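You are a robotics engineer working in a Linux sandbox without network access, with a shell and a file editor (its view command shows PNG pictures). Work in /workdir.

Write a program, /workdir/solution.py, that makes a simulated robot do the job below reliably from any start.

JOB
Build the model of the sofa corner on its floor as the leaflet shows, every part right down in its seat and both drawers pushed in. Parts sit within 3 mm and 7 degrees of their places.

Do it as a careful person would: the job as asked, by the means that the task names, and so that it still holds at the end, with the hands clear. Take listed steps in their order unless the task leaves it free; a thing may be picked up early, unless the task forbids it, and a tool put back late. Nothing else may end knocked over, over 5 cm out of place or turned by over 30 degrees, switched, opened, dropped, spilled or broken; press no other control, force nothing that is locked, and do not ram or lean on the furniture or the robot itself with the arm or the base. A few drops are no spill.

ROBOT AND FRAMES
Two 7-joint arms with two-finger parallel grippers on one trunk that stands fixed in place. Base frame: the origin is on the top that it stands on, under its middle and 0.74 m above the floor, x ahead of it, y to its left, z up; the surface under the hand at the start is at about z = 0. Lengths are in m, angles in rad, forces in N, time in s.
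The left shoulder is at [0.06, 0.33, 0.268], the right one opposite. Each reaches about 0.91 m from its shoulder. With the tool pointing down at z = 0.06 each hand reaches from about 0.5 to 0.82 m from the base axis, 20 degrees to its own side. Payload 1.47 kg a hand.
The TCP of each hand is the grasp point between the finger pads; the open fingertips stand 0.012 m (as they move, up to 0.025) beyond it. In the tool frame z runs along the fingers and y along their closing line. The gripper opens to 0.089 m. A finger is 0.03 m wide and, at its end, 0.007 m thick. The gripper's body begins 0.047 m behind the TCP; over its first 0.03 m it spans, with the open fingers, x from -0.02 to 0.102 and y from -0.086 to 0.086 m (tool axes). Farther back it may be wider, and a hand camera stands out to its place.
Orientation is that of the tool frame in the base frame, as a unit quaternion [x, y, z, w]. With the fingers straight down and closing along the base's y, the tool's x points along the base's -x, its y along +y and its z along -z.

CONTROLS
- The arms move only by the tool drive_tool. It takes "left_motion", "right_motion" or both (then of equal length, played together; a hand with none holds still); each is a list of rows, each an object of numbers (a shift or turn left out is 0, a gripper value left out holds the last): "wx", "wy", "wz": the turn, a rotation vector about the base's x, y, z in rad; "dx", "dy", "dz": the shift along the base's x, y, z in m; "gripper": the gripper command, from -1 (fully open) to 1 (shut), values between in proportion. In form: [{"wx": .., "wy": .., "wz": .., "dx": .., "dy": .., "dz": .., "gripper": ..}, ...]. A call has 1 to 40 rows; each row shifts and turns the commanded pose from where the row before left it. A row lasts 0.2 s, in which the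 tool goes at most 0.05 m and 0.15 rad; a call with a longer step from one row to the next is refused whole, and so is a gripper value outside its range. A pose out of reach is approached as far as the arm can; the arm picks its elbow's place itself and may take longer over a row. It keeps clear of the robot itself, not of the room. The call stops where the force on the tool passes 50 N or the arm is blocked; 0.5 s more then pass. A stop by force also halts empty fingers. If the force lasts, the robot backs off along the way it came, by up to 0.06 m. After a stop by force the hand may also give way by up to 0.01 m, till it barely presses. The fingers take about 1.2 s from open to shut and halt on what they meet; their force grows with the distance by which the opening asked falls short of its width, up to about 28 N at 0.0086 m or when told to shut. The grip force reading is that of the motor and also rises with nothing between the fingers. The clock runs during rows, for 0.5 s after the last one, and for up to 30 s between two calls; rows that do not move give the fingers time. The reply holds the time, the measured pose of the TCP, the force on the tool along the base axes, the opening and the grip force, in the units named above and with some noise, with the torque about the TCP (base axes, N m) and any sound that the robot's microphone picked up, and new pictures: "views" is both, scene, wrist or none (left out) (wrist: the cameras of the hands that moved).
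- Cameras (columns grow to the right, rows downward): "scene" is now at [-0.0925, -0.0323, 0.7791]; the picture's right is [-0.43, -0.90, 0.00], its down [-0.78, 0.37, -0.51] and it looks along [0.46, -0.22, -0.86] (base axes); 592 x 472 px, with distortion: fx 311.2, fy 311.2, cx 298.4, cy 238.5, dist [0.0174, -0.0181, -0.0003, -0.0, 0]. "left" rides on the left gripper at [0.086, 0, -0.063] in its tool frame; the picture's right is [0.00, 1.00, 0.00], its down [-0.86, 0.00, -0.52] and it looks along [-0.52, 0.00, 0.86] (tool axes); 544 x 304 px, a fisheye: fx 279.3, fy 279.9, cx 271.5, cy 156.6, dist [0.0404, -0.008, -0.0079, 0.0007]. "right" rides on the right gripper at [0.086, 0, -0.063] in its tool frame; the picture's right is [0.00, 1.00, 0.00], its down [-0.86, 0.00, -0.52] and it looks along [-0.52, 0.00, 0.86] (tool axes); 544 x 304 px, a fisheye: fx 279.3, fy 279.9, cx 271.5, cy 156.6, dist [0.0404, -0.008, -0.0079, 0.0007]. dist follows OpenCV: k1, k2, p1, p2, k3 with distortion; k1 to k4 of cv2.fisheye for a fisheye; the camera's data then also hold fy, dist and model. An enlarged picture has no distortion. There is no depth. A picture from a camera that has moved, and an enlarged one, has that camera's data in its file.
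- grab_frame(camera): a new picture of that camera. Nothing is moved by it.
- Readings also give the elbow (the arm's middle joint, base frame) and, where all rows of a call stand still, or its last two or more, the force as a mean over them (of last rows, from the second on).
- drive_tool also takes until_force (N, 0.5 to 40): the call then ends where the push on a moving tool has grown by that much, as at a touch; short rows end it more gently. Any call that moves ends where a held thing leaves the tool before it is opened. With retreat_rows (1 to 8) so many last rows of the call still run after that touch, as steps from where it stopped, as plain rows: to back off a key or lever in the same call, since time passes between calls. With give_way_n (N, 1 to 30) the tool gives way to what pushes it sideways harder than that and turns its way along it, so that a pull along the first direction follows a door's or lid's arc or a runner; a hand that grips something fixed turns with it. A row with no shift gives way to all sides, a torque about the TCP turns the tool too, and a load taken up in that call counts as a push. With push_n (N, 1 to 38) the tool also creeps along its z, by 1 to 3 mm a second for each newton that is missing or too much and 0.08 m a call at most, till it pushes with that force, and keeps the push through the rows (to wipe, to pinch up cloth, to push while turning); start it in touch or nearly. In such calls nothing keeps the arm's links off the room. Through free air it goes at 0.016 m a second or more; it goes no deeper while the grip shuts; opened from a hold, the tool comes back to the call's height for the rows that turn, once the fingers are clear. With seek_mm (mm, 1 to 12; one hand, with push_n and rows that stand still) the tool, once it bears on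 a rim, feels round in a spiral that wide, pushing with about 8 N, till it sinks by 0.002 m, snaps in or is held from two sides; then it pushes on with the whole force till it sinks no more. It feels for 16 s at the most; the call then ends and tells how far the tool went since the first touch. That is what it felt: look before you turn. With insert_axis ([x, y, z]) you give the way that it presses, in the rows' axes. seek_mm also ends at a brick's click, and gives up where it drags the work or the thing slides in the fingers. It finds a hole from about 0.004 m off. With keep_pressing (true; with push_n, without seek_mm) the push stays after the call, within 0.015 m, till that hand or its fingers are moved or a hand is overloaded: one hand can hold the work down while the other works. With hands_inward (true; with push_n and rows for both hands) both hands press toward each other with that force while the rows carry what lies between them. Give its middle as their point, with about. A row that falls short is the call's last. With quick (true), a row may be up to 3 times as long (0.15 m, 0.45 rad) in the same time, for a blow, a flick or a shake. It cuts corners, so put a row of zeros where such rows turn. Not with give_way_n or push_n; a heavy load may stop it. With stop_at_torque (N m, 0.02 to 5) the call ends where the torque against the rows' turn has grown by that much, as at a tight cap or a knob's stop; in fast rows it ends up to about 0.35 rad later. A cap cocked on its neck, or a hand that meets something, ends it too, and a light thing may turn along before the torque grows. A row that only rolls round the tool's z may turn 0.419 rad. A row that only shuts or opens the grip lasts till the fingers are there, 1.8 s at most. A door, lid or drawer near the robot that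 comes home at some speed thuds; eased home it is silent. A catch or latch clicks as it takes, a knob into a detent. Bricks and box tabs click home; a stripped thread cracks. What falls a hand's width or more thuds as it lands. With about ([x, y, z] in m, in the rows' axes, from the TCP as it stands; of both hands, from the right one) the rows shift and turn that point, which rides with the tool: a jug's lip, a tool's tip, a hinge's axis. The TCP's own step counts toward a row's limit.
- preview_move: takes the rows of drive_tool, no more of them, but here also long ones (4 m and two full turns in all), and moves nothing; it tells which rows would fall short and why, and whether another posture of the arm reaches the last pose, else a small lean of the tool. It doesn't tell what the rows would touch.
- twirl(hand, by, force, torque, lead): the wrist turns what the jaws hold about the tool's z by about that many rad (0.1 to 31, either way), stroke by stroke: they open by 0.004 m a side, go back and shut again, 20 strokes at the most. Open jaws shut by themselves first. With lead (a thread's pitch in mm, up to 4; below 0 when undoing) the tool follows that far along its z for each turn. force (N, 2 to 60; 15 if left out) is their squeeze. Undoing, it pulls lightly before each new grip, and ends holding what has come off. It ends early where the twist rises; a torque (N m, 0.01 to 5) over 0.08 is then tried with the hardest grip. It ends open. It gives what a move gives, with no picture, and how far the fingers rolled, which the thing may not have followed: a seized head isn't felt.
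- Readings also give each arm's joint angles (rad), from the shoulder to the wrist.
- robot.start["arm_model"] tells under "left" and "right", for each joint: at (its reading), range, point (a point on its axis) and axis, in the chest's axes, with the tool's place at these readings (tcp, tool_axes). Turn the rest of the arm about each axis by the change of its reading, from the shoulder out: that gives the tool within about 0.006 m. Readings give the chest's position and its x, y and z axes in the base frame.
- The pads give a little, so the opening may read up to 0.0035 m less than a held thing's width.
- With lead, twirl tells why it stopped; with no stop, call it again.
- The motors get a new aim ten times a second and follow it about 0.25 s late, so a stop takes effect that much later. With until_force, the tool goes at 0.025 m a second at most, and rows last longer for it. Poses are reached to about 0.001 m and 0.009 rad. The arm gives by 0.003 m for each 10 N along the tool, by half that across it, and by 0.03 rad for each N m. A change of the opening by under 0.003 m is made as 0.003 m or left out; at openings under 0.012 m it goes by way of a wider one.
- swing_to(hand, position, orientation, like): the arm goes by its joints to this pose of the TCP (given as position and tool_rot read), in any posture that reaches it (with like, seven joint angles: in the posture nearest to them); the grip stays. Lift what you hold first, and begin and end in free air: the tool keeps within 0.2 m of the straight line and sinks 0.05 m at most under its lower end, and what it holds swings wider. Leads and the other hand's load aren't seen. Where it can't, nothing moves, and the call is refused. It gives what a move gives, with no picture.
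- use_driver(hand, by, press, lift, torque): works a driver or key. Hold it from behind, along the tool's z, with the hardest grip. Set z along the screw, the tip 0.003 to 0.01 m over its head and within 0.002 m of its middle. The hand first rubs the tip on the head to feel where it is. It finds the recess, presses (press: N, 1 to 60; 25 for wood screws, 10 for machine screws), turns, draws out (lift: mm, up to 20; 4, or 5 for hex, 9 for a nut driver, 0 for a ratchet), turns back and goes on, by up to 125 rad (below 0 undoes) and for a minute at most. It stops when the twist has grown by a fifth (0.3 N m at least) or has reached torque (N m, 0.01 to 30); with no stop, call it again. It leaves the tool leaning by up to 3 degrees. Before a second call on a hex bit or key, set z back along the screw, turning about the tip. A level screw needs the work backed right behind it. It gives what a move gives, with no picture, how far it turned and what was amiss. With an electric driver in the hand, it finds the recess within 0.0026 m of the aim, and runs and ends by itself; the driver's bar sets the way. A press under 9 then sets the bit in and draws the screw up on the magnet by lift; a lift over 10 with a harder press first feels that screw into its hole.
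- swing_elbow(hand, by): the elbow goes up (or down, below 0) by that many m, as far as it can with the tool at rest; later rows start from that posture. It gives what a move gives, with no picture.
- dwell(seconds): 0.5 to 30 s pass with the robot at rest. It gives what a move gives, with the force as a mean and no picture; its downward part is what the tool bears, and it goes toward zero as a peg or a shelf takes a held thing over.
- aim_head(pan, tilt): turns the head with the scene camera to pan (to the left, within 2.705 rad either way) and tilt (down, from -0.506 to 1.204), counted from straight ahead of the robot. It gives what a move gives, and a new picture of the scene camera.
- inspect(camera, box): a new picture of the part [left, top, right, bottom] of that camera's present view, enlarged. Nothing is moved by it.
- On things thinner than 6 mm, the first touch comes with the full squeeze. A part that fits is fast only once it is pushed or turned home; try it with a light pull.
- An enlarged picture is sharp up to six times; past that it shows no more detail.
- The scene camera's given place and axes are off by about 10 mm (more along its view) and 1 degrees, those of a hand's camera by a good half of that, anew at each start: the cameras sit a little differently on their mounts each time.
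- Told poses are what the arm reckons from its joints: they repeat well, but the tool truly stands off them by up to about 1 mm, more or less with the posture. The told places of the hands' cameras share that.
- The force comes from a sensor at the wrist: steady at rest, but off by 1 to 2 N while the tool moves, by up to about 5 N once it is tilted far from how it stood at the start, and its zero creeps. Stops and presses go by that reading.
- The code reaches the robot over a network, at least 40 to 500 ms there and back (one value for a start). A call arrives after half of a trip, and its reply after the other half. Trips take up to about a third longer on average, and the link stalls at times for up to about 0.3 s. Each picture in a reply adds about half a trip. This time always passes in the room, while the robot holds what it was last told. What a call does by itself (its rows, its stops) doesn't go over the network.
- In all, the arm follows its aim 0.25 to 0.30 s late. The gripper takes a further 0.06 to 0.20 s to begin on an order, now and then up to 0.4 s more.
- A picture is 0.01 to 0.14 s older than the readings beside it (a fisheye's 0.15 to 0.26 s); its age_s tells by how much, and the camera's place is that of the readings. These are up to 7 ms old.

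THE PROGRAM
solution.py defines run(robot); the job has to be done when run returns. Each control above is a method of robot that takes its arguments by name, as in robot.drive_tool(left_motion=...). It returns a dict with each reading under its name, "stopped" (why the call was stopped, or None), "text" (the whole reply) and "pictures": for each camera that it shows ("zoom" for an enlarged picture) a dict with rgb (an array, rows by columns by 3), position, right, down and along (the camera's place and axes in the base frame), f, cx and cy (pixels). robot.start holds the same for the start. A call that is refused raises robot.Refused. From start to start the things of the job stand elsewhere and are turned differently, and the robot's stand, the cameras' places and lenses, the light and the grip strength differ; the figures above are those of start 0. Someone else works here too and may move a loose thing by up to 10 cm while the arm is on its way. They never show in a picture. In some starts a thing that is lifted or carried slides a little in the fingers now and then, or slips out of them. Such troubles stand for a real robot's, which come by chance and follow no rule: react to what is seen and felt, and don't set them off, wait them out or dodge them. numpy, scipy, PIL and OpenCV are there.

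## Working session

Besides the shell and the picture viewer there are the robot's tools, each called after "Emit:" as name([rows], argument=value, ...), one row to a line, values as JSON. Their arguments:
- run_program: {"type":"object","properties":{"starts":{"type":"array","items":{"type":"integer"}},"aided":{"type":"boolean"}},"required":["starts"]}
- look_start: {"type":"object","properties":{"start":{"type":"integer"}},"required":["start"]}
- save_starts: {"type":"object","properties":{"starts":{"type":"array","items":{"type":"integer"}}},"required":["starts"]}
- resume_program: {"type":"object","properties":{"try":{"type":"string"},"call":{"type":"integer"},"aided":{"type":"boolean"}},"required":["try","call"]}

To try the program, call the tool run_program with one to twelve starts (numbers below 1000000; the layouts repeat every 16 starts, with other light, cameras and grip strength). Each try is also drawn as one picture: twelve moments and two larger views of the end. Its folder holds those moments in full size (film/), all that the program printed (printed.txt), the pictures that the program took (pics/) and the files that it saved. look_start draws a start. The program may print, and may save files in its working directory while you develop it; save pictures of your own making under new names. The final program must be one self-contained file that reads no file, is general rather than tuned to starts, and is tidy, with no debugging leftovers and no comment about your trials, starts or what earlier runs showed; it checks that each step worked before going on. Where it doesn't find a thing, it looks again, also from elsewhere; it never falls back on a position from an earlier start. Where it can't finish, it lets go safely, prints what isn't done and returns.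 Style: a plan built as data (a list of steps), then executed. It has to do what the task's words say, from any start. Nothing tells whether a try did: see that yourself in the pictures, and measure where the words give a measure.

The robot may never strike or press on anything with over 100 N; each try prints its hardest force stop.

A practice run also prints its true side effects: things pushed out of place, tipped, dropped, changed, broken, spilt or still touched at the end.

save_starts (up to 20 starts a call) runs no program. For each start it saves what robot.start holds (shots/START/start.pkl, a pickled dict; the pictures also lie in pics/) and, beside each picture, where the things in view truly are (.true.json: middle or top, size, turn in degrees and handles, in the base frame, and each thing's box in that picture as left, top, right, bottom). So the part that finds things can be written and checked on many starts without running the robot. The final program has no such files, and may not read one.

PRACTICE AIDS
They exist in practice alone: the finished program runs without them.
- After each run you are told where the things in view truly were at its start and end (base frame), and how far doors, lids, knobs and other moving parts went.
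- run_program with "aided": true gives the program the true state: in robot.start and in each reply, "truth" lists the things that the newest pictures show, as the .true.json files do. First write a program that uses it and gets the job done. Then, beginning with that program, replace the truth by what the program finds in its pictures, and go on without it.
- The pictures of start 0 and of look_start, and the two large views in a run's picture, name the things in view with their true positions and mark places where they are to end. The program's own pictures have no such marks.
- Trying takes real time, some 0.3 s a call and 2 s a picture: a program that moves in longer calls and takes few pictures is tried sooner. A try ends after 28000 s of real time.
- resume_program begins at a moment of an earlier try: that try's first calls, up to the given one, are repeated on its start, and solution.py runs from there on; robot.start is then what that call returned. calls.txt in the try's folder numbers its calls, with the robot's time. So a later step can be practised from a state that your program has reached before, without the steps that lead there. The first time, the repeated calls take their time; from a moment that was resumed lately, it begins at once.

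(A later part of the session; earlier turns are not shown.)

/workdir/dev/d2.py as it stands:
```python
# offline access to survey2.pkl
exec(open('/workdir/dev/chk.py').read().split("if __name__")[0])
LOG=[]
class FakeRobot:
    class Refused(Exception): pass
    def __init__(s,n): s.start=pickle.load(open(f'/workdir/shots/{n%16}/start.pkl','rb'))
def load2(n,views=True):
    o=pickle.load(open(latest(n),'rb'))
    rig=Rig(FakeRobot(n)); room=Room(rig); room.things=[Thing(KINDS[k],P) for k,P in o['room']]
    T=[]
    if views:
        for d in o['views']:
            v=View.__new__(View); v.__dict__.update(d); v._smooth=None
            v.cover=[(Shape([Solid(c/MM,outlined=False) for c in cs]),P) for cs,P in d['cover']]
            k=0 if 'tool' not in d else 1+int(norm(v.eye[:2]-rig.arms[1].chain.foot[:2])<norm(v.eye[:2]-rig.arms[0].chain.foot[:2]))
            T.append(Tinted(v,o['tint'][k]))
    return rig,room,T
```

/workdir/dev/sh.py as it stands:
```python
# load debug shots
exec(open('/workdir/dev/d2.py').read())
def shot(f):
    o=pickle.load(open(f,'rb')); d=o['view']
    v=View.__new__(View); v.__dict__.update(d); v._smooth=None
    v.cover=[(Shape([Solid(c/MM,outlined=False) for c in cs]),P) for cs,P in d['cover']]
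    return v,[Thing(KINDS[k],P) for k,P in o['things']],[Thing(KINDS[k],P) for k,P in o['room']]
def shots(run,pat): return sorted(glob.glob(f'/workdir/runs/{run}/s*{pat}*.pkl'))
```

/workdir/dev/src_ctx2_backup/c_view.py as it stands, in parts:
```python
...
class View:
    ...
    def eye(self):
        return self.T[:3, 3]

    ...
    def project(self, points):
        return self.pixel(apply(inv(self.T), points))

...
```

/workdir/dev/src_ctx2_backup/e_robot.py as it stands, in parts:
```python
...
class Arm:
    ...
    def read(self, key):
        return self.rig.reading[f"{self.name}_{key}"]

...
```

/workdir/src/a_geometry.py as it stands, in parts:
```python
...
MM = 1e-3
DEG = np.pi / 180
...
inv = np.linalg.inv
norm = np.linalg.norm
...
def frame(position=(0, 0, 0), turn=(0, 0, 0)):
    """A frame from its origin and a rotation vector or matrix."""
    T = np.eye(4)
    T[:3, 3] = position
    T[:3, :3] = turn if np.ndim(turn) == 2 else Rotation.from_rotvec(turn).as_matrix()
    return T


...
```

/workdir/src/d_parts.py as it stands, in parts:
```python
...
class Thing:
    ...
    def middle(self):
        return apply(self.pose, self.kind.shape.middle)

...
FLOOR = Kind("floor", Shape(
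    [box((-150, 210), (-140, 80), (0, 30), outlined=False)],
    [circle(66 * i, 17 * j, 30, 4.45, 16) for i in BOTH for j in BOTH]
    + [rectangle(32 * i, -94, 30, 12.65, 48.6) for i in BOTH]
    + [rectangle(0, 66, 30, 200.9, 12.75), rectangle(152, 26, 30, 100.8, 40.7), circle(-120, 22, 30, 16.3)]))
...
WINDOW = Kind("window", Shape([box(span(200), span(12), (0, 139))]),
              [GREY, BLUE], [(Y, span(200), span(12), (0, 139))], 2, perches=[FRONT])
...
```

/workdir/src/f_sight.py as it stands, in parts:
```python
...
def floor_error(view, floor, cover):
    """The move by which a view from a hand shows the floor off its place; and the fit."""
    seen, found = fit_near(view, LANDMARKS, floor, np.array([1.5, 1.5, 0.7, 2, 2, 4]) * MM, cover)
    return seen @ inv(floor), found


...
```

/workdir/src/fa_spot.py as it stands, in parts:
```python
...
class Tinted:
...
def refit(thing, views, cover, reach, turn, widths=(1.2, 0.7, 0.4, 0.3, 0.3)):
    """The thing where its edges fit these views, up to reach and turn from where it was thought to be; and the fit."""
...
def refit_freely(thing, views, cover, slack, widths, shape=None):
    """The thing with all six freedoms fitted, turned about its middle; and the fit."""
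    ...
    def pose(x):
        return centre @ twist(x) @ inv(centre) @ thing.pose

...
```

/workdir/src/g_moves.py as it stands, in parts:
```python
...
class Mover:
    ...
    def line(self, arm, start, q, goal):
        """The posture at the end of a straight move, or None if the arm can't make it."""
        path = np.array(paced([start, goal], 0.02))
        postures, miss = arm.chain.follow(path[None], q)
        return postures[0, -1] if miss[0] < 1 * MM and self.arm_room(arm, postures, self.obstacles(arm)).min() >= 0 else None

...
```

View /workdir/pics/m.png

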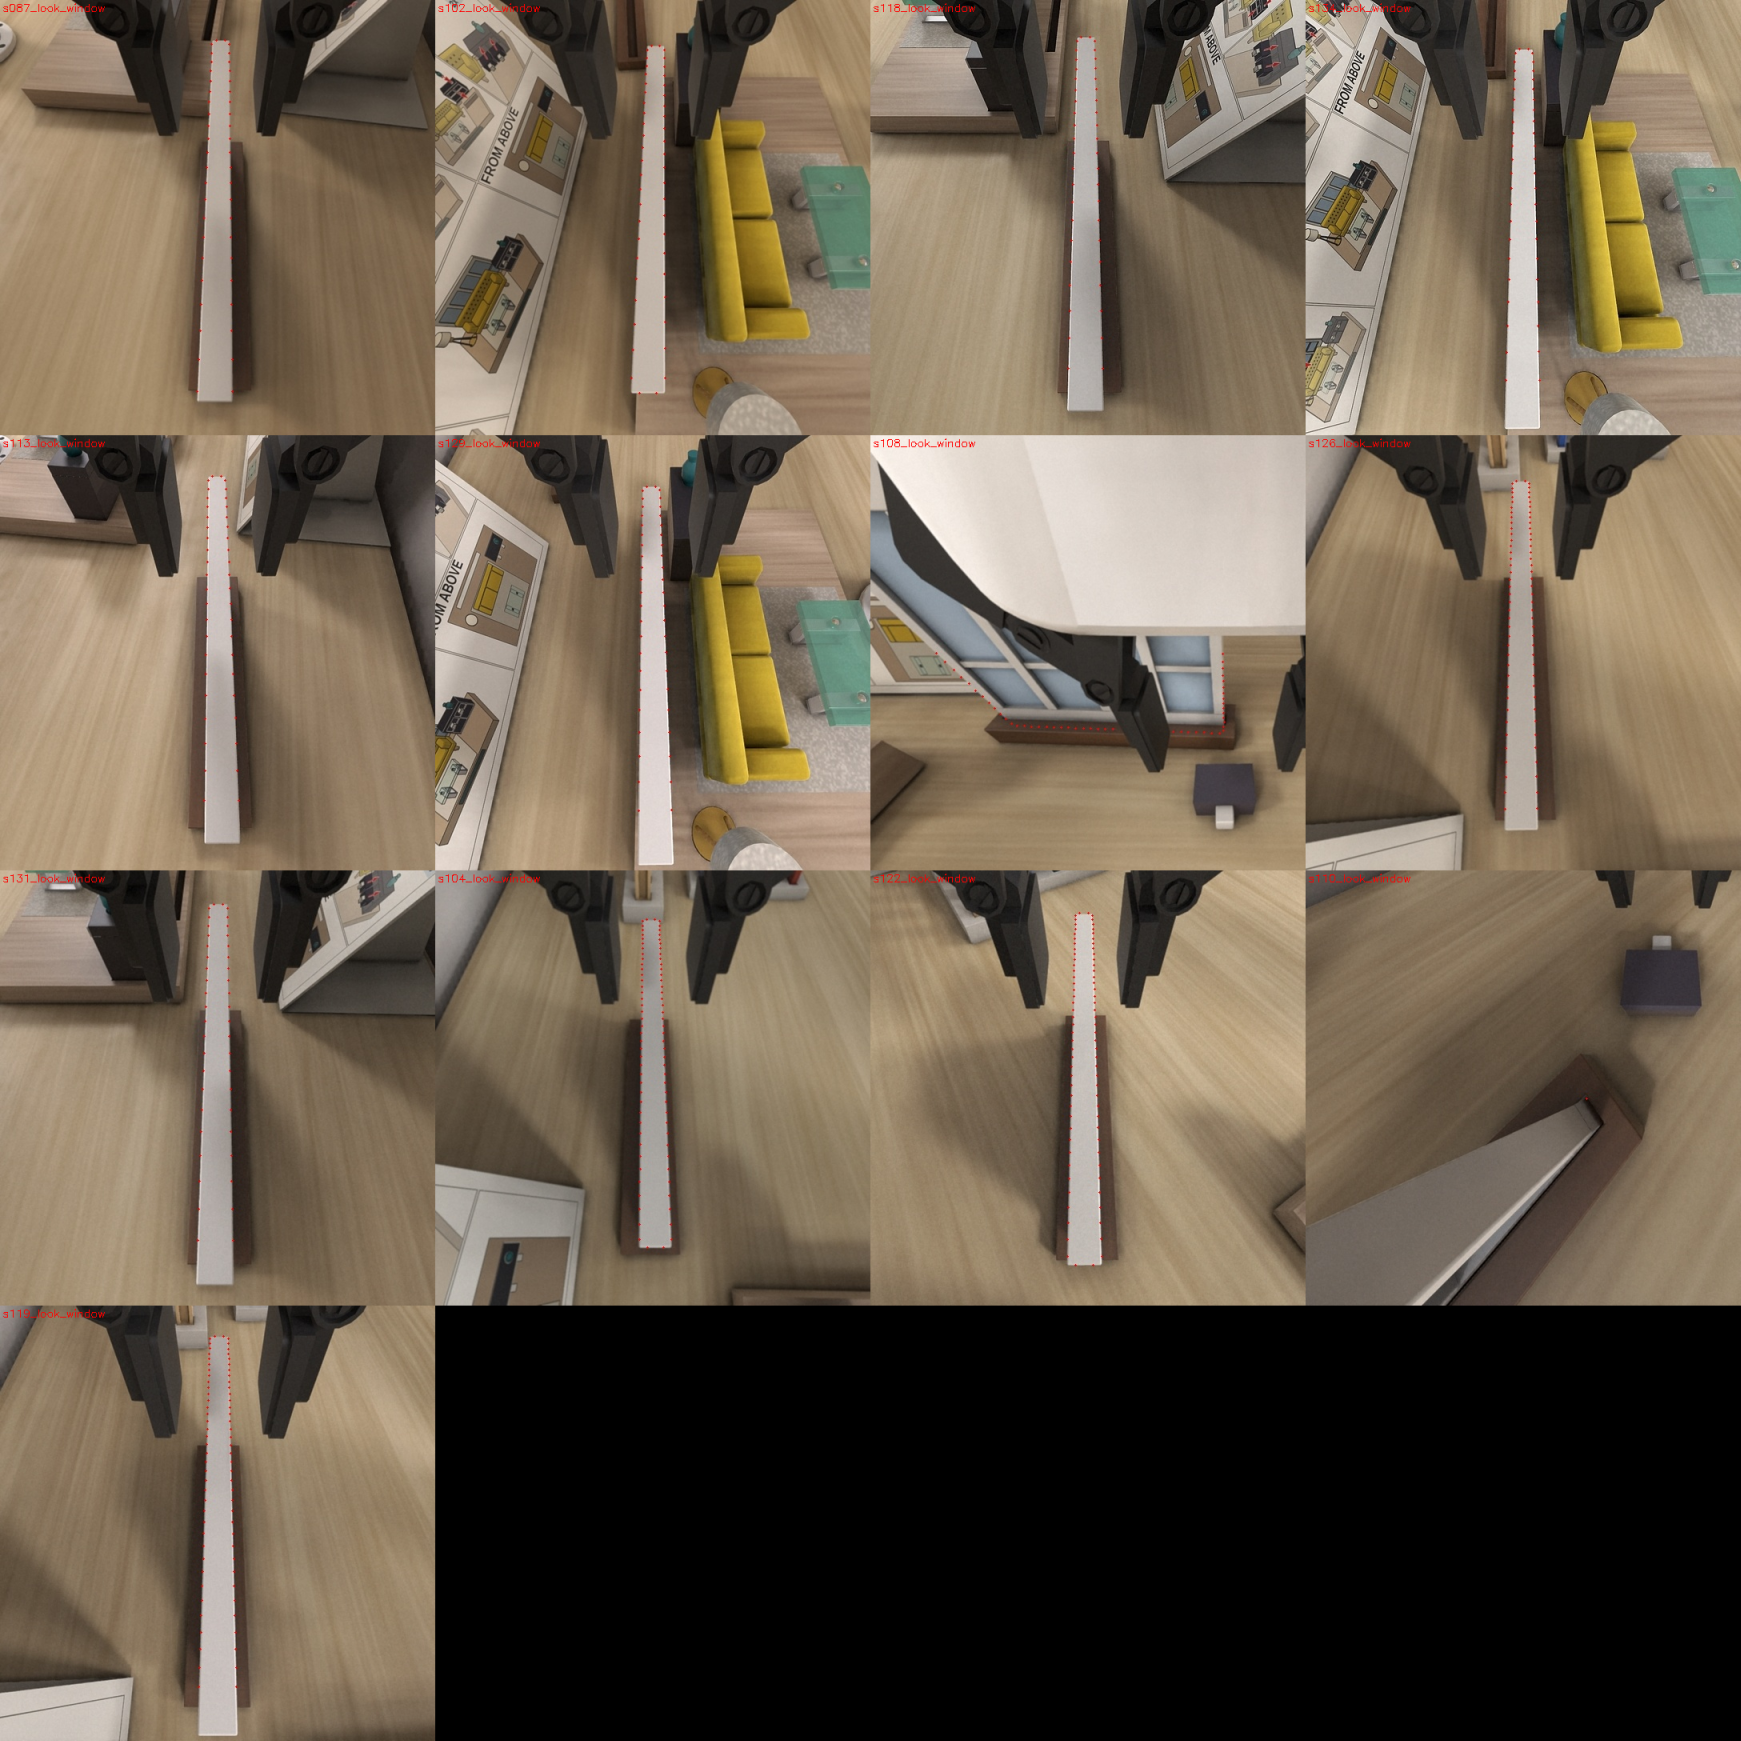

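```bash
cd /workdir; sed -n 149,413p src/i_grasp.py
```

```text
@dataclass
class Carry:
    arm: Arm
    thing: Thing
    width: float
    spin: np.ndarray        # how a round thing is taken to be turned where it stands
    hold: np.ndarray        # the tool in the thing's frame
    opening: float
    look: float             # how far above the grasp the hand stops to look
    landing: np.ndarray     # the thing's pose at the end
    standoff: np.ndarray    # from there to where the carrying ends
    release: float
    purpose: str = "seat"       # or "set down", or "shove"
    origin: np.ndarray = None   # where the thing was taken from

    @property
    def grasp(self):
        return self.thing.pose @ self.spin @ self.hold

    @property
    def lined_up(self):
        """Whether the thing already lies on a level way into its seat, from which it can't be lifted."""
        off = step_between(self.landing, self.thing.pose)
        nearest_point = np.clip(off[:3] @ self.standoff / (self.standoff @ self.standoff), 0, 1) * self.standoff
        return is_level(self.standoff) and norm(off[:3] - nearest_point) < 8 * MM and norm(off[3:]) < 0.4

    @property
    def stances(self):
        """The arm and its tool frame at the two ends."""
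        return [(self.arm, self.grasp), (self.arm, self.landing @ self.hold)]


class Planner:
    def __init__(self, room, mover):
        self.room, self.mover = room, mover
        self.begin()

    def begin(self, bold=False):
        """Forget what has been tried. A bold planner tries more grasps, also close to the robot's body."""
        self.failures, self.used_places, self.shoves = [], set(), 0
        self.berth, self.pitch, self.blindness = BERTHS[bold], PITCHES[bold], (np.inf, REGRIP)[bold]

    def choose(self, parts, target):
        """The carry that best brings one of these parts nearer to the target, or None.

        A part that lies on the model goes first, and what lies in the way at the target is taken away before.
        """
        model = Thing(parts[0].kind, target.pose)
        strays = sorted((thing for thing in self.room.loose() if self.room.floor.lies_under(thing.middle)),
                        key=lambda thing: norm(thing.middle - model.middle))
        parts = [thing for thing in strays if thing in parts][:1] or parts
        way_in = np.vstack([carried(shifted(target.pose, -share * target.entry), model.kind.blocks) for share in (0, 1, 2)])
        in_the_way = [thing for thing in strays if thing not in parts and clearance(thing.blocks, way_in) < 3 * MM]
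        makeshifts = [(self.shove, parts), (self.clearing, parts)][::1 if self.shoves < 2 else -1]
        plans = [(self.removal, in_the_way), (self.shove, in_the_way), (functools.partial(self.carry, target=target), parts),
                 (functools.partial(self.detour, target=target), parts), (self.removal, [t for t in strays if t not in parts]), *makeshifts]
        return next(filter(None, (plan(thing) for plan, things in plans for thing in things)), None)

    def misgivings(self, arm, tools):
        """The cost of standing near where this arm has failed; twice in much the same way, or often, rules it out."""
        total = np.zeros(len(tools))
        for failed in (tool for who, tool in self.failures if who is arm):
            angle = np.arccos(np.clip((np.einsum("nij,ij->n", tools[:, :3, :3], failed[:3, :3]) - 1) / 2, -1, 1))
            total += np.exp(-(norm(tools[:, :3, 3] - failed[:3, 3], axis=1) / 0.08) ** 4) * (0.22 + 0.5 * np.exp(-(angle / 0.5) ** 2))
        return np.where(total < 1, 4 * total, np.inf)

    def reach_costs(self, arm, tools, costs, openings, groups):
        """The costs of these stances with what is awkward in them for this arm, and its last joint's angle."""
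        costs, obstacles = costs.copy(), self.mover.obstacles(arm)
        for gap in np.unique(openings[np.isfinite(costs)]):
            these = np.isfinite(costs) & (openings == gap)
            room = hand_room(tools[these], [gap], self.mover.robot_blocks(arm), 0.03)
            costs[these] += np.where(room > self.berth, np.interp(room, (0, BERTHS[0], 0.03), (12, 1, 0)), np.inf)
            costs[these] += self.misgivings(arm, tools[these])
        result, roll = np.full(costs.shape, np.inf), np.zeros(costs.shape)
        cells = [(rows, rows[costs[rows, column].argmin()], column) for rows in (np.flatnonzero(groups == g) for g in np.unique(groups))
                 for column in range(costs.shape[1]) if np.isfinite(costs[rows, column]).any()]
        if cells:
            goals = np.array([tools[row, column] for _, row, column in cells])
            q, miss = arm.chain.solve(goals, arm.chain.above(goals), 14)
            room = self.mover.arm_room(arm, q, obstacles)
            reach = norm(arm.chain.forward(q)[1][:, 4] - arm.chain.points[0], axis=1)
            cost = np.clip(1 - room / 0.02, 0, 1) + np.clip(reach - 0.5, 0, 1) / 0.2 + 0.1 * np.abs(q[:, 6]) + 0.15 * arm.parked
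            for (rows, _, column), c, angle in zip(cells, np.where((miss < 1 * MM) & (room >= 0), cost, np.inf), q[:, 6]):
                result[rows, column], roll[rows, column] = c, angle
        return costs + result, roll

    def standoff(self, thing, target):
        """The shortest step back from the target that leaves the thing clear of everything."""
        obstacles = self.room.blocks([thing])
        for more in np.arange(12, 120, 4) * MM:
            step = -target.entry - more * unit(target.entry)
            if clearance(carried(shifted(target.pose, step), thing.kind.bulk), obstacles) > 6 * MM:
                break
        return step

    def outlook(self, thing, place, usable):
        """The outlook at a place. On a level way into a seat, the camera has to be ahead of the fingers to see it."""
        holds, obstacles = holds_of(thing.kind, self.pitch), self.room.blocks([thing])[1:]
        tools, costs, openings = outlook(holds, place.pose, place.turns, usable, obstacles)
        if is_level(place.entry):
            costs[tools[..., :3, 0] @ unit(place.entry) < 0.5] += self.blindness
        return tools, costs, openings

    def options(self, thing, target):
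        """The grasps that suit both ends, best first."""
        kind, holds, obstacles = thing.kind, holds_of(thing.kind, self.pitch), self.room.blocks([thing])[1:]
        picks, pick_costs, openings = self.outlook(thing, standing_place(kind, thing.pose), EVERY)
        usable = np.flatnonzero(np.isfinite(pick_costs).any(1))
        places, place_costs, releases = self.outlook(thing, target, usable)
        picks, pick_costs, openings, groups = picks[usable], pick_costs[usable], openings[usable], holds.groups[usable]
        pick_costs[np.isinf(place_costs).all(1)] = np.inf
        open_ones = np.isfinite(pick_costs)
        sight_lines = capsule(picks[open_ones, :3] @ (*CAMERA_PLACE, 1), thing.middle, 0.0)
        pick_costs[open_ones] += 1.5 * (clearance(sight_lines[:, None], obstacles, 4 * MM) < 3 * MM)
        standoff, found = self.standoff(thing, target), []
        for arm in self.mover.working_arms:
            pick, pick_roll = self.reach_costs(arm, picks, pick_costs, openings, groups)
            place, place_roll = self.reach_costs(arm, places, place_costs, releases, groups)
            for rows in (np.flatnonzero(groups == group) for group in np.unique(groups)):
                total = ((holds.costs[usable[rows], None] + pick[rows])[:, :, None] + place[rows, None]
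                         + 0.1 * np.abs(pick_roll[rows, :, None] - place_roll[rows, None]))
                found += [(total[:, i, j].min(), arm, rows[total[:, i, j].argmin()], i, j) for i, j in np.argwhere(np.isfinite(total).any(0))]
        for _, arm, row, i, j in sorted(found, key=lambda option: option[0]):
            yield Carry(arm, thing, holds.widths[usable[row]], spins(own_turns(kind))[i], holds.frames[usable[row]],
                        openings[row, i], 0.0, target.pose @ spins(target.turns)[j], standoff, releases[row, j])

    def carry(self, thing, target, tries=14):
        """A way to take the thing to the target in one grasp, or None."""
        barred = set()
        for carry in self.options(thing, target):
            ends = [(end, arm, carry.width, *np.round(tool[:3, :3].ravel() * 6)) for end, (arm, tool) in enumerate(carry.stances)]
            if barred.isdisjoint(ends):
                q = self.reach_grasp(carry)
                if q is not None and self.reach_landing(carry, q):
                    return carry
                barred.add(ends[q is not None])
                if len(barred) >= tries:
                    break
        return None

    def reach_grasp(self, carry):
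        """The arm's posture at the grasp if it gets there, by way of a halt above it."""
        arm, grasp = carry.arm, carry.grasp
        tips = apply(grasp, (0, 0, fingertip(carry.opening)))[2]
        for above in (0.035, 0.06, 0.02, 0.1):
            carry.look = carry.thing.corners[:, 2].max() + above - tips
            for _, q in self.mover.approaches(arm, raised(grasp, carry.look), carry.opening)[:1]:
                return self.mover.line(arm, raised(grasp, carry.look), q, grasp)
        return None

    def reach_landing(self, carry, q):
        place = carry.landing @ carry.hold
        hover = shifted(place, carry.standoff)
        if carry.lined_up:
            return self.mover.line(carry.arm, carry.grasp, q, hover) is not None
        routes = self.mover.routes(carry.arm, carry.grasp, q, hover, carry.width, (carry.thing, inv(carry.hold)))
        return any(self.mover.line(carry.arm, hover, q, place) is not None for _, q in routes[:2])

    def free_spots(self, thing, near):
        """Points on the bare table with room round them, those near a point first."""
        spots = grid((0.24, 0.03), (0.6, 0.03), (0, 1)) + (0.34, 0, 0)
        posts = capsule(spots, spots + 0.15 * UP, thing.kind.shape.radius)[:, None]
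        room = clearance(posts, self.room.blocks([thing])[1:], 0.09)
        chosen = []
        for index in np.argsort(norm(spots - near, axis=1) - 5 * room):
            if len(chosen) < 4 and room[index] > 0.01 and all(norm(spots[index] - other) > 0.1 for other in chosen):
                chosen.append(spots[index])
        return chosen

    def prospects(self, thing, place, usable):
        """The cost of each arm's taking the thing in each hold at this place, the hold's own cost halved."""
        holds = holds_of(thing.kind, self.pitch)
        tools, costs, openings = self.outlook(thing, place, usable)
        result = np.full((len(self.mover.working_arms), len(holds.costs)), np.inf, np.float32)
        for row, arm in zip(result, self.mover.working_arms):
            row[usable] = self.reach_costs(arm, tools, costs, openings, holds.groups[usable])[0].min(1)
        return (result + holds.costs / 2).ravel()

    def stopovers(self, thing, target, rest_count):
        """Places on the table by way of which the thing gets to the target, best first; and which lead straight there."""
        kind = thing.kind
        here, goal = self.prospects(thing, standing_place(kind, thing.pose), EVERY), self.prospects(thing, target, EVERY)
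        between = np.array([0.42, np.clip((thing.middle[1] + target.pose[1, 3]) / 2, -0.2, 0.2), 0])
        places, costs = [], []
        for spot, rest in itertools.product(self.free_spots(thing, between), range(rest_count)):
            model = Thing(kind, kind.rests[rest])
            for yaw in (0,) if spins_freely(model) else np.array((-90, 0, 90, 180)) * DEG:
                pose = upright(*spot, yaw) @ model.pose
                if tuple(np.round(pose.ravel(), 2)) not in self.used_places:
                    places.append(standing_place(kind, pose))
                    costs.append(self.prospects(thing, places[-1], table_holds(kind, self.pitch)[rest]) + 0.2 * (rest > len(kind.falls)))
        costs = np.reshape(costs, (len(places), len(here)))
        direct = to_go = (costs + goal).min(1)
        links = np.array([(costs + other).min(1) for other in costs]) + REGRIP
        for _ in range(3 * bool(places)):
            to_go = np.minimum(to_go, (links + to_go).min(1))
        total = (costs + here).min(1) + to_go
        return [(places[k], to_go[k] == direct[k]) for k in np.argsort(total)[:np.isfinite(total).sum()]]

    def could_go_on(self, thing, place, target):
        """Whether the thing could be taken to the target from another place."""
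        pose, thing.pose = thing.pose, place.pose
        try:
            return self.carry(thing, target, 4) is not None
        finally:
            thing.pose = pose

    def detour(self, thing, target):
        """A carry to a free place from which the target is easier to reach, or None."""
        for rest_count in (1, len(thing.kind.rests))[int(thing.pose[2, 2] < 0.9):]:
            for place, direct in self.stopovers(thing, target, rest_count)[:8]:
                carry = self.carry(thing, place, 4)
                if carry and (not direct or self.could_go_on(thing, place, target)):
                    self.used_places.add(tuple(np.round(place.pose.ravel(), 2)))
                    carry.purpose = "set down"
                    return carry
        return None

    def removal(self, thing):
        """A carry that takes the thing to a free place, or None."""
        return self.detour(thing, standing_place(thing.kind, thing.pose))

    def clearing(self, thing):
        """A carry that takes a loose neighbour of the thing out of the hand's way, or None."""
        def nearness(other):
            return clearance(other.blocks, thing.blocks, 0.2) - 0.5 * other.top

        others = [other for other in self.room.loose() if other is not thing and other.kind is not WINDOW and nearness(other) < 0.05]
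        return next(filter(None, map(self.removal, sorted(others, key=nearness))), None)

    def sweeps(self, thing):
        """The short, free ways over its support after which the thing can be gripped, best first, as frames along each."""
        holds, obstacles = holds_of(thing.kind, PITCHES[0]), self.room.blocks([thing])[1:]
        steps = grid((0.09, 0.015), (0.09, 0.015), (0, 1))
        sweeps = np.array([[frame(share * step) for share in np.linspace(0, 1, 8)] for step in steps if 0.02 < norm(step) < 0.11])
        gaps = clearance(carried(sweeps @ raised(thing.pose, 2 * MM), thing.kind.bulk), obstacles)
        sweeps = sweeps[(gaps >= np.minimum(gaps[:, :1] - 0.2 * MM, 4 * MM)).all(1)]
        usable = np.flatnonzero(np.isfinite(outlook(holds, thing.pose, 1, EVERY, [])[1]))
        usable = usable[::1 + len(usable) // 300]
        tools = sweeps[:, -1] @ thing.pose @ holds.frames[usable, None]
        costs = stances(tools, holds.widths[usable], obstacles)[0] + holds.costs[usable, None]
        costs += 60 * (0.06 - hand_room(tools, [OPEN / 2], [*TRUNK, *(arm.chain.column for arm in self.mover.rig.arms)], 0.06))
        costs = costs.min(0, initial=np.inf) + 10 * norm(sweeps[:, -1, :3, 3], axis=1)
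        return sweeps[np.argsort(costs)[:np.isfinite(costs).sum()]]

    def shove(self, thing):
        """A way to shift the thing with the shut fingers to where the hand has more room, or None."""
        obstacles = self.room.blocks([thing])[1:]
        for sweep in self.sweeps(thing)[:16]:
            tools, costs = shoving_tools(thing, unit(sweep[-1, :3, 3]))
            for along in sweep:
                room = hand_room(raised(along @ tools, 4 * MM), [0.0], obstacles)
                tools, costs = tools[room > 2.5 * MM], (costs - room / (8 * MM) / len(sweep))[room > 2.5 * MM]
            ends, found = np.stack([tools, sweep[-1] @ tools], 1), []
            for arm in self.mover.working_arms:
                total = self.reach_costs(arm, ends, np.c_[costs, costs], np.zeros(ends.shape[:2]), np.arange(len(ends)))[0].sum(1)
                found += [(cost, arm, tool) for cost, tool in zip(total, tools) if cost < np.inf]
            for _, arm, tool in sorted(found, key=lambda option: option[0])[:5]:
                carry = Carry(arm, thing, 0.0, np.eye(4), inv(thing.pose) @ tool, 0.0, 0.0, sweep[-1] @ thing.pose, 0 * UP, 0.0, "shove")
                q = self.reach_grasp(carry)
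                if q is not None and self.mover.line(arm, tool, q, sweep[-1] @ tool) is not None:
                    self.shoves += 1
                    return carry
        return None
```

```bash
cd /workdir; cat > dev/z2.py <<'EOF'
exec(open('/workdir/dev/sh.py').read())
ims=[]
for f in ['045_start50/s134_look_window','045_start53/s139_look_window','045_start48/s092_after_window']:
    v,th,room=shot('runs/'+f+'.pkl'); print(v.size,v.focal,v.centre,v.bounds, (inv(v.tool)@v.told)[:3,2], th[0].pose[:3,3])
    ims.append(cv2.resize(v.rgb[-200:,:,::-1],None,fx=2,fy=2))
cv2.imwrite('pics/m.png',np.vstack(ims))
EOF
rm -f pics/m.png; python dev/z2.py
```

```text
[544 544] [359.5 359.5] [263.9 325.1] [[  0.    44.69]
 [543.   543.  ]] [-0.52  0.    0.86] [ 0.41 -0.21  0.02]Traceback (most recent call last):
  File "/workdir/dev/z2.py", line 4, in <module>
    v,th,room=shot('runs/'+f+'.pkl'); print(v.size,v.focal,v.centre,v.bounds, (inv(v.tool)@v.told)[:3,2], th[0].pose[:3,3])
              ~~~~^^^^^^^^^^^^^^^^^^
  File "<string>", line 4, in shot
FileNotFoundError: [Errno 2] No such file or directory: 'runs/045_start53/s139_look_window.pkl'
```

View /workdir/pics/m.png

```text
The path /workdir/pics/m.png does not exist. Please provide a valid path.
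```

```bash
cd /workdir; cat > dev/z2.py <<'EOF'
exec(open('/workdir/dev/sh.py').read())
ims=[]
for f in [shots('045_start50','look_window')[-1],shots('045_start51','look_window')[-1],shots('045_start48','look_window')[0]]:
    v,th,room=shot(f); print(v.size,v.focal,v.centre,v.bounds[:,1], th[0].pose[:3,3], v.project(th[0].corners)[:,1].round())
    ims.append(cv2.resize(v.rgb[-200:,:,::-1],None,fx=2,fy=2))
cv2.imwrite('pics/m.png',np.vstack(ims))
EOF
rm -f pics/m.png; python dev/z2.py; grep -n "def contour" -A45 src/a_geometry.py src/b_space.py | cut -d- -f3- | head -70
```

```text
[544 544] [359.5 359.5] [263.9 325.1] [ 44.69 543.  ] [ 0.41 -0.21  0.02] [ 66.   9.  66.   9. 343. 482. 343. 482.]
[544 544] [359.1 359.1] [269.8 327.6] [ 47.5 543. ] [ 0.46 -0.37  0.01] [352. 505. 352. 505.  64.   1.  64.   1.]
[544 544] [360.3 360.3] [260.9 328.1] [ 47.07 543.  ] [ 0.45 -0.59  0.01] [ 75.  33.  75.  33. 350. 493. 350. 493.]
src/a_geometry.py:165:    def contour(self, eye, step):
        """Points on the edges that the eye sees, with outward direction, share of length and kind."""
        a, b, one, two = self.edges.transpose(1, 0, 2)
        sight = unit(eye - a)
        faces = np.array([dot(sight, one), dot(sight, two)])
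        rim = (faces[0] > 0) != (faces[1] > 0)
        seen = rim | ((faces.min(0) > 0.12) & (self.kinds != OUTLINE))
        across = np.cross(b - a, sight)[seen]
        kind = np.where(rim, OUTLINE, self.kinds)[seen]
        outward = unit(across) * np.where((kind == HOLE) | (dot(across, (one + two)[seen]) > 0), 1, -1)[:, None]
        length = norm(across, axis=1) / step
        count = np.maximum(1, np.round(length)).astype(int)
        index = np.repeat(np.arange(len(count)), count)
        part = (np.arange(len(index)) - np.repeat(np.cumsum(count) - count, count) + 0.5) / count[index]
        points = a[seen][index] + part[:, None] * (b - a)[seen][index]
        outward, kind, share = outward[index], kind[index], (length / count)[index]
        ray = unit(points - eye)
        probe = points + np.where(kind[:, None] == OUTLINE, 0.3 * MM * outward + 4 * MM * ray, -0.6 * MM * ray)
        keep = share > 0.04
        keep[keep] = ~self.blocks(eye, probe[keep])
        return points[keep], outward[keep], share[keep], kind[keep]
```

View /workdir/pics/m.png

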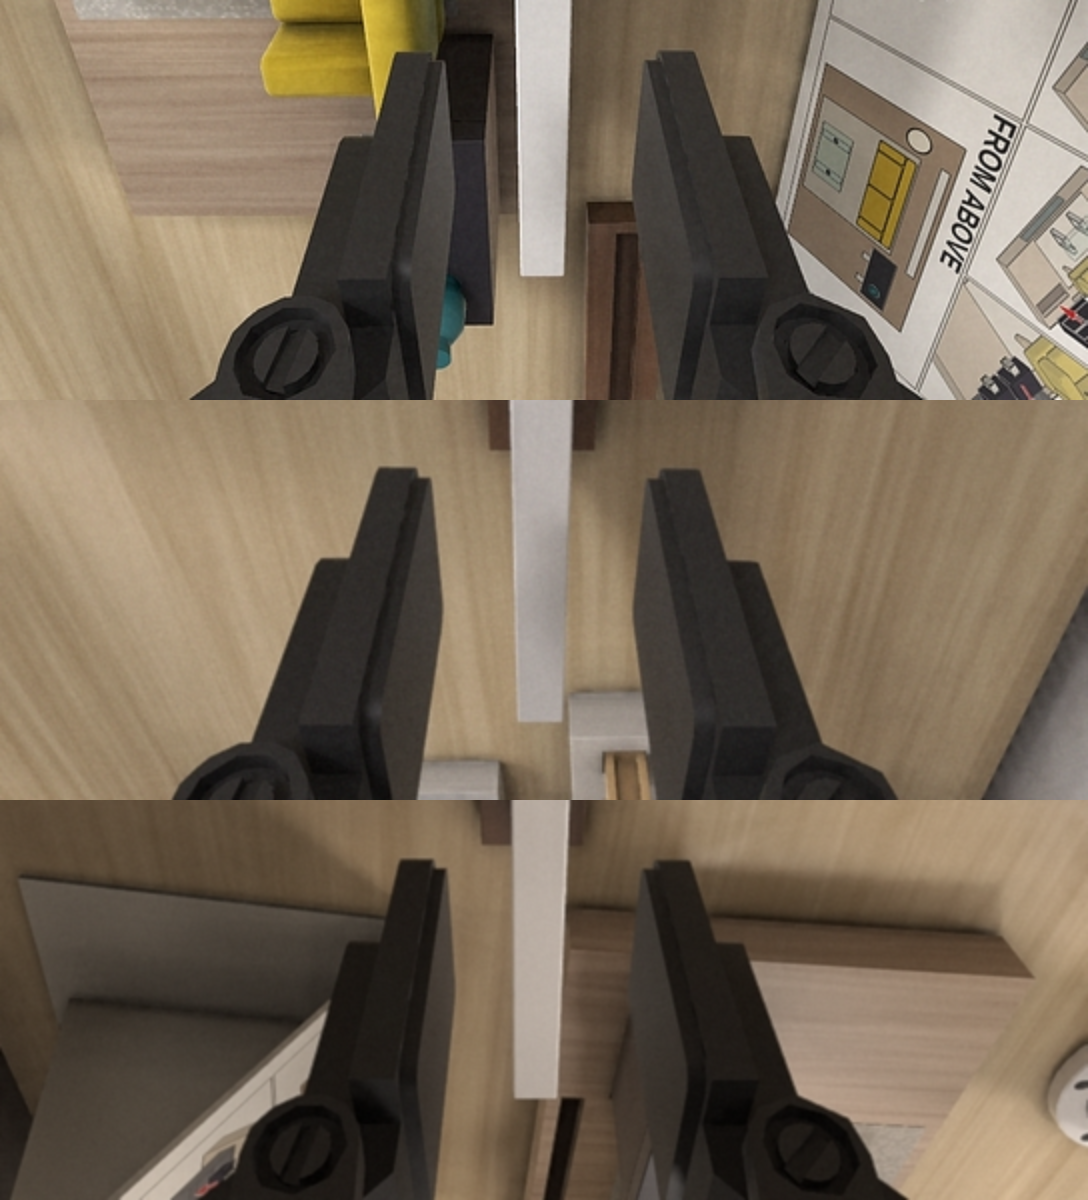

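```bash
cd /workdir; cat > dev/z2.py <<'EOF'
exec(open('/workdir/dev/sh.py').read())
ims=[]
L=[]
for f in shots('045_start50','')+shots('045_start51',''):
    v,th,room=shot(f); L.append((v.centre[1]/v.focal[1],f))
L.sort(reverse=True); print([(round(a,2),f[-22:]) for a,f in L[:8]])
for f in [shots('045_start50','look_window')[-1],shots('045_start51','look_window')[-1]]+[f for _,f in L[:4]]:
    v,th,room=shot(f); im=v.rgb[:200,:,::-1].copy(); cv2.line(im,(0,int(v.bounds[0,1])),(30,int(v.bounds[0,1])),(0,0,255))
    ims.append(cv2.resize(im,None,fx=1.5,fy=1.5))
cv2.imwrite('pics/m.png',np.vstack([np.hstack(ims[k:k+2]) for k in (0,2,4)]))
EOF
rm -f pics/m.png; python dev/z2.py
```

```text
Traceback (most recent call last):
  File "/workdir/dev/z2.py", line 5, in <module>
    v,th,room=shot(f); L.append((v.centre[1]/v.focal[1],f))
              ~~~~^^^
  File "<string>", line 4, in shot
KeyError: 'view'
```

View /workdir/pics/m.png

```text
The path /workdir/pics/m.png does not exist. Please provide a valid path.
```

```bash
cd /workdir; sed -i "s/shots('045_start50','')+shots('045_start51','')/shots('045_start50','_look')+shots('045_start51','_look')+shots('045_start51','_again')/" dev/z2.py; rm -f pics/m.png; python dev/z2.py
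```

```text
[(np.float64(1.74), '1/s110_look_window.pkl'), (np.float64(0.95), 's062_look_tabletop.pkl'), (np.float64(0.91), '1/s119_look_window.pkl'), (np.float64(0.91), '0/s118_look_window.pkl'), (np.float64(0.9), '0/s134_look_window.pkl'), (np.float64(0.79), 's084_look_tabletop.pkl'), (np.float64(0.79), '/s054_look_trestle.pkl'), (np.float64(0.78), 't51/s040_look_back.pkl')]
```

View /workdir/pics/m.png

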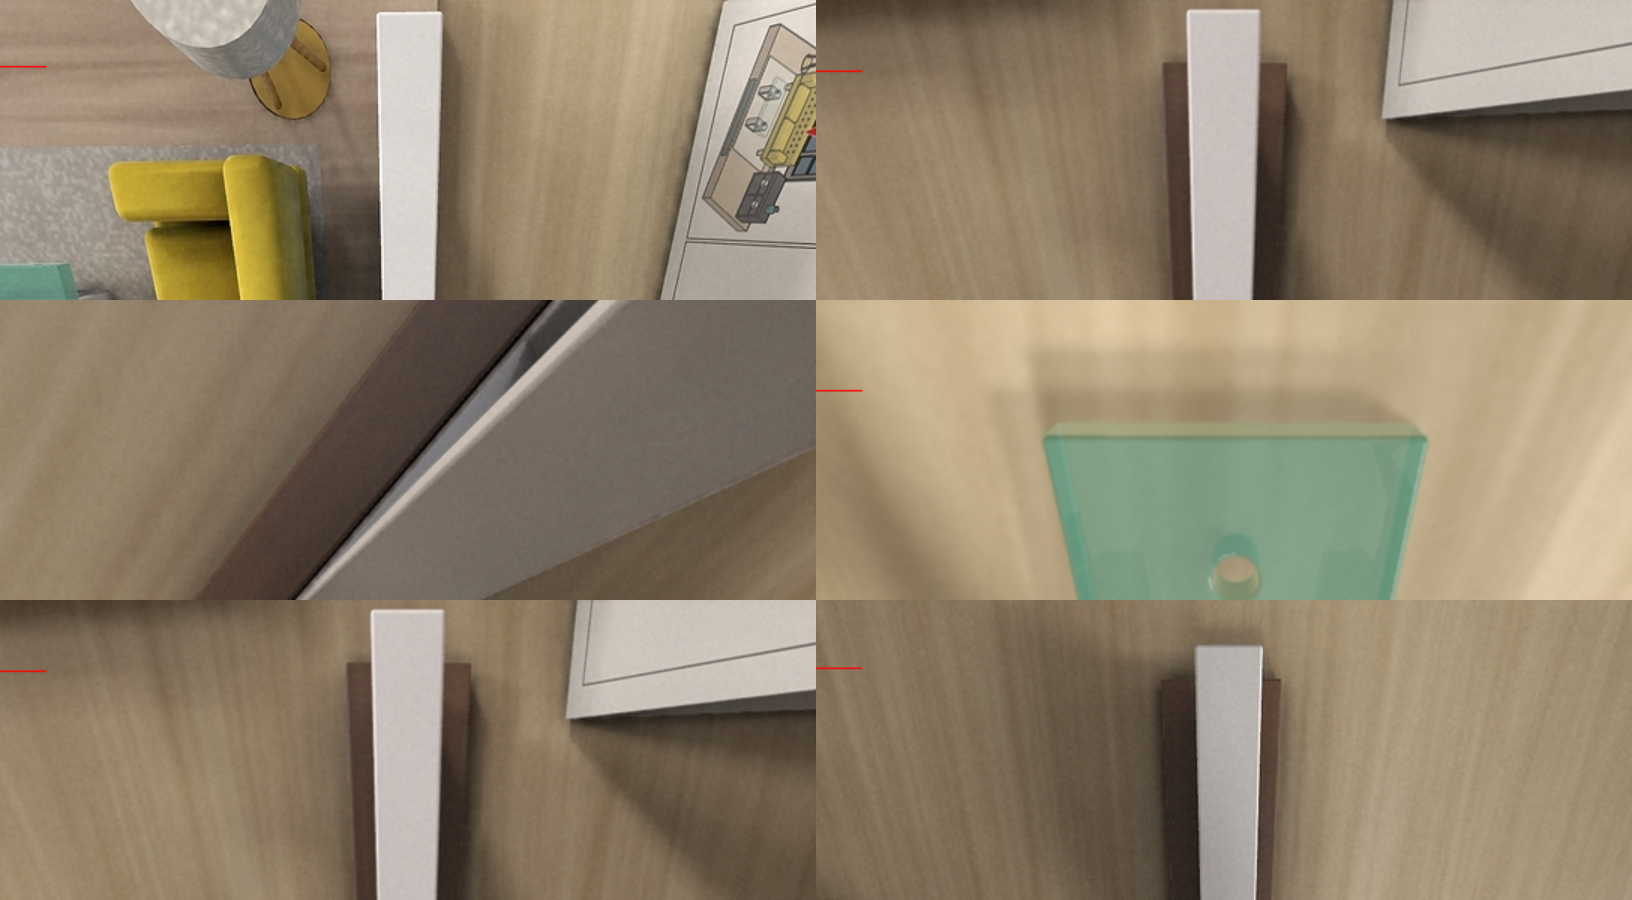

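```bash
cd /workdir; cat > dev/z3.py <<'EOF'
exec(open('/workdir/dev/sh.py').read())
for n in (43,44,45,46,47,48,49,50,51,53,54):
    run='045_start%d'%n
    for f in shots(run,'look_window'):
        v,th,room=shot(f); t=th[0]
        if norm(v.eye[:2]-t.middle[:2])>0.1 or abs((inv(t.pose)@v.T)[1,3])>0.02: continue
        v.bounds[0,1]=0
        u,r=refit(t,[v],(),8*MM,10*DEG)
        w,r2=refit_freely(u,[v],(),(2*MM,0.002),(1.2,0.7,0.4,0.3))
        print(n,f[-20:-4],'3dof',((u.middle-t.middle)*1e3).round(2),'%.2f %.2f'%(r.match,r.seen),'6dof',((w.middle-t.middle)*1e3).round(2),(r2.x[3:]*1e3).round(1),'cam side',np.sign(v.eye[1]-t.middle[1]), v.project(t.corners)[:,1].min().round())
EOF
python dev/z3.py
```

```text
43 s103_look_window 3dof [ 0.  0. -0.] 0.99 1.00 6dof [-0.01 -0.02 -0.19] [-0.1  0.   0. ] cam side -1.0 63.0
44 s254_look_window 3dof [-0.  0. -0.] 0.96 1.00 6dof [-0.    0.01 -0.08] [ 0. -0. -0.] cam side 1.0 58.0
45 s126_look_window 3dof [-0.03 -1.18 -0.  ] 0.97 1.00 6dof [-0.05 -1.27  0.73] [ 0. -0.  0.] cam side 1.0 44.0
46 s131_look_window 3dof [-0.    1.81  0.  ] 0.94 1.00 6dof [-0.    1.83  0.11] [-0.  0. -0.] cam side -1.0 16.0
47 s104_look_window 3dof [0. 0. 0.] 0.99 1.00 6dof [ 0.04 -0.06  1.22] [0. 0. 0.] cam side 1.0 72.0
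48 s087_look_window 3dof [-0.06  0.72  0.  ] 0.96 1.00 6dof [-0.06  0.67 -0.32] [-0.1 -0.  -0. ] cam side -1.0 33.0
48 s102_look_window 3dof [-0.  0.  0.] 1.00 1.00 6dof [-0.01 -0.02  0.37] [ 0.1 -0.   0. ] cam side 1.0 52.0
49 s122_look_window 3dof [-0. -0.  0.] 0.99 1.00 6dof [-0.    0.    0.05] [ 0.1 -0.   0. ] cam side 1.0 50.0
50 s118_look_window 3dof [-0.03  2.14  0.  ] 0.95 1.00 6dof [-0.05  1.96 -1.07] [-0.1 -0.   0. ] cam side -1.0 19.0
50 s134_look_window 3dof [0.  0.3 0. ] 1.00 1.00 6dof [-0.    0.28  0.1 ] [-0.  0. -0.] cam side 1.0 9.0
51 s119_look_window 3dof [-0.    0.02  0.  ] 0.99 0.97 6dof [0.   0.09 0.06] [-0.  0. -0.] cam side 1.0 1.0
53 s113_look_window 3dof [-0.1   0.79  0.  ] 0.96 1.00 6dof [-0.09  0.74 -0.46] [-0. -0.  0.] cam side -1.0 24.0
53 s129_look_window 3dof [-0.01  1.81  0.  ] 0.95 1.00 6dof [0.   1.58 0.97] [-0.1  0.  -0. ] cam side 1.0 15.0
54 s088_look_window 3dof [-0.09 -0.65 -0.  ] 0.94 1.00 6dof [-0.09 -0.63  0.28] [ 0. -0.  0.] cam side -1.0 21.0
```

```bash
cd /workdir; cat > dev/z3.py <<'EOF'
exec(open('/workdir/dev/sh.py').read())
for run in ['045_start%d'%n for n in (43,44,45,46,47,48,49,50,51,53,54)]+['040_start%d'%n for n in (31,32,33,34,35,36,37,38)]:
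    for f in shots(run,'after_window')[-1:]:
        v,th,room=shot(f)
        fl=[t for t in room if t.kind is FLOOR][0]
        err,r0=floor_error(v,fl.pose,[(t.kind.shape,t.pose) for t in room if t is not fl])
        t=Thing(WINDOW,err@fl.pose@frame((0,0.066,0.02)))
        u0,r=refit(t,[v],(),8*MM,10*DEG)
        v.bounds[0,1]=0
        u,r=refit(t,[v],(),8*MM,10*DEG)
        print(run,'far only %.2f'%((u0.middle-t.middle)*1e3)[1],'both',((u.middle-t.middle)*1e3).round(2),'%.2f %.2f'%(r.match,r.seen),'cam side',np.sign(v.eye[1]-t.middle[1]), v.project(t.corners)[:,1].min().round(),'floor',(r0.x[:3]*1e3).round(1),'%.2f'%r0.match)
EOF
python dev/z3.py
```

```text
045_start43 far only -0.23 both [ 0.54 -0.23  0.  ] 0.99 1.00 cam side -1.0 62.0 floor [-0.2 -0.3  0. ] 0.79
045_start44 far only -1.17 both [ 2.26 -1.17  0.  ] 0.99 1.00 cam side 1.0 48.0 floor [-0.9 -0.5 -0.5] 0.72
045_start45 far only 0.91 both [0.18 0.91 0.  ] 0.99 1.00 cam side 1.0 51.0 floor [ 0.2 -0.5  0.1] 0.87
045_start46 far only 0.19 both [0.28 0.75 0.  ] 0.99 1.00 cam side -1.0 23.0 floor [-0.2 -0.5 -0. ] 0.72
045_start47 far only 0.40 both [0.48 0.4  0.  ] 0.99 1.00 cam side 1.0 72.0 floor [ 0.1 -0.3  0.2] 0.81
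045_start48 far only 0.94 both [0.28 0.48 0.  ] 1.00 1.00 cam side 1.0 39.0 floor [-0.3 -0.4  0. ] 0.86
045_start49 far only 1.06 both [0.5  0.31 0.  ] 0.99 1.00 cam side 1.0 44.0 floor [ 0.3 -0.4  0.1] 0.83
045_start50 far only 0.88 both [0.42 0.36 0.  ] 1.00 1.00 cam side 1.0 23.0 floor [-0.2  0.  -0.2] 0.83
045_start51 far only -0.30 both [ 0.07 -0.44  0.  ] 0.99 1.00 cam side 1.0 6.0 floor [-0.1 -0.3 -0.2] 0.81
045_start53 far only 0.88 both [ 0.04 -0.06  0.  ] 0.99 1.00 cam side 1.0 22.0 floor [-0.2 -0.4  0.1] 0.88
045_start54 far only -1.41 both [-0.29 -0.59  0.  ] 0.99 1.00 cam side -1.0 35.0 floor [-0.1 -0.3 -0.1] 0.74
040_start31 far only 0.62 both [-0.11  0.62  0.  ] 0.80 1.00 cam side 1.0 57.0 floor [-0.1 -0.1  0.1] 0.82
040_start32 far only -0.03 both [ 0.22  0.23 -0.  ] 0.99 1.00 cam side -1.0 32.0 floor [-0.2 -0.2  0.2] 0.85
040_start33 far only -0.44 both [ 0.17 -0.46  0.  ] 0.99 1.00 cam side 1.0 40.0 floor [-0.1 -0.4 -0.2] 0.65
040_start34 far only -0.04 both [-0.07 -0.04  0.  ] 0.99 1.00 cam side -1.0 57.0 floor [-0.2 -0.2  0.1] 0.78
040_start35 far only -0.50 both [-0.34 -0.83  0.  ] 1.00 1.00 cam side 1.0 -0.0 floor [-0.1 -0.3 -0.2] 0.82
040_start36 far only -0.16 both [ 0.22 -0.91  0.  ] 1.00 1.00 cam side 1.0 34.0 floor [-0.7 -0.7  0. ] 0.84
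040_start37 far only 0.60 both [-0.65  0.6  -0.  ] 0.99 1.00 cam side -1.0 39.0 floor [ 0.1  0.  -0.3] 0.79
040_start38 far only 0.02 both [0.16 0.02 0.  ] 0.99 1.00 cam side -1.0 65.0 floor [-0.4 -0.3  0. ] 0.75
```

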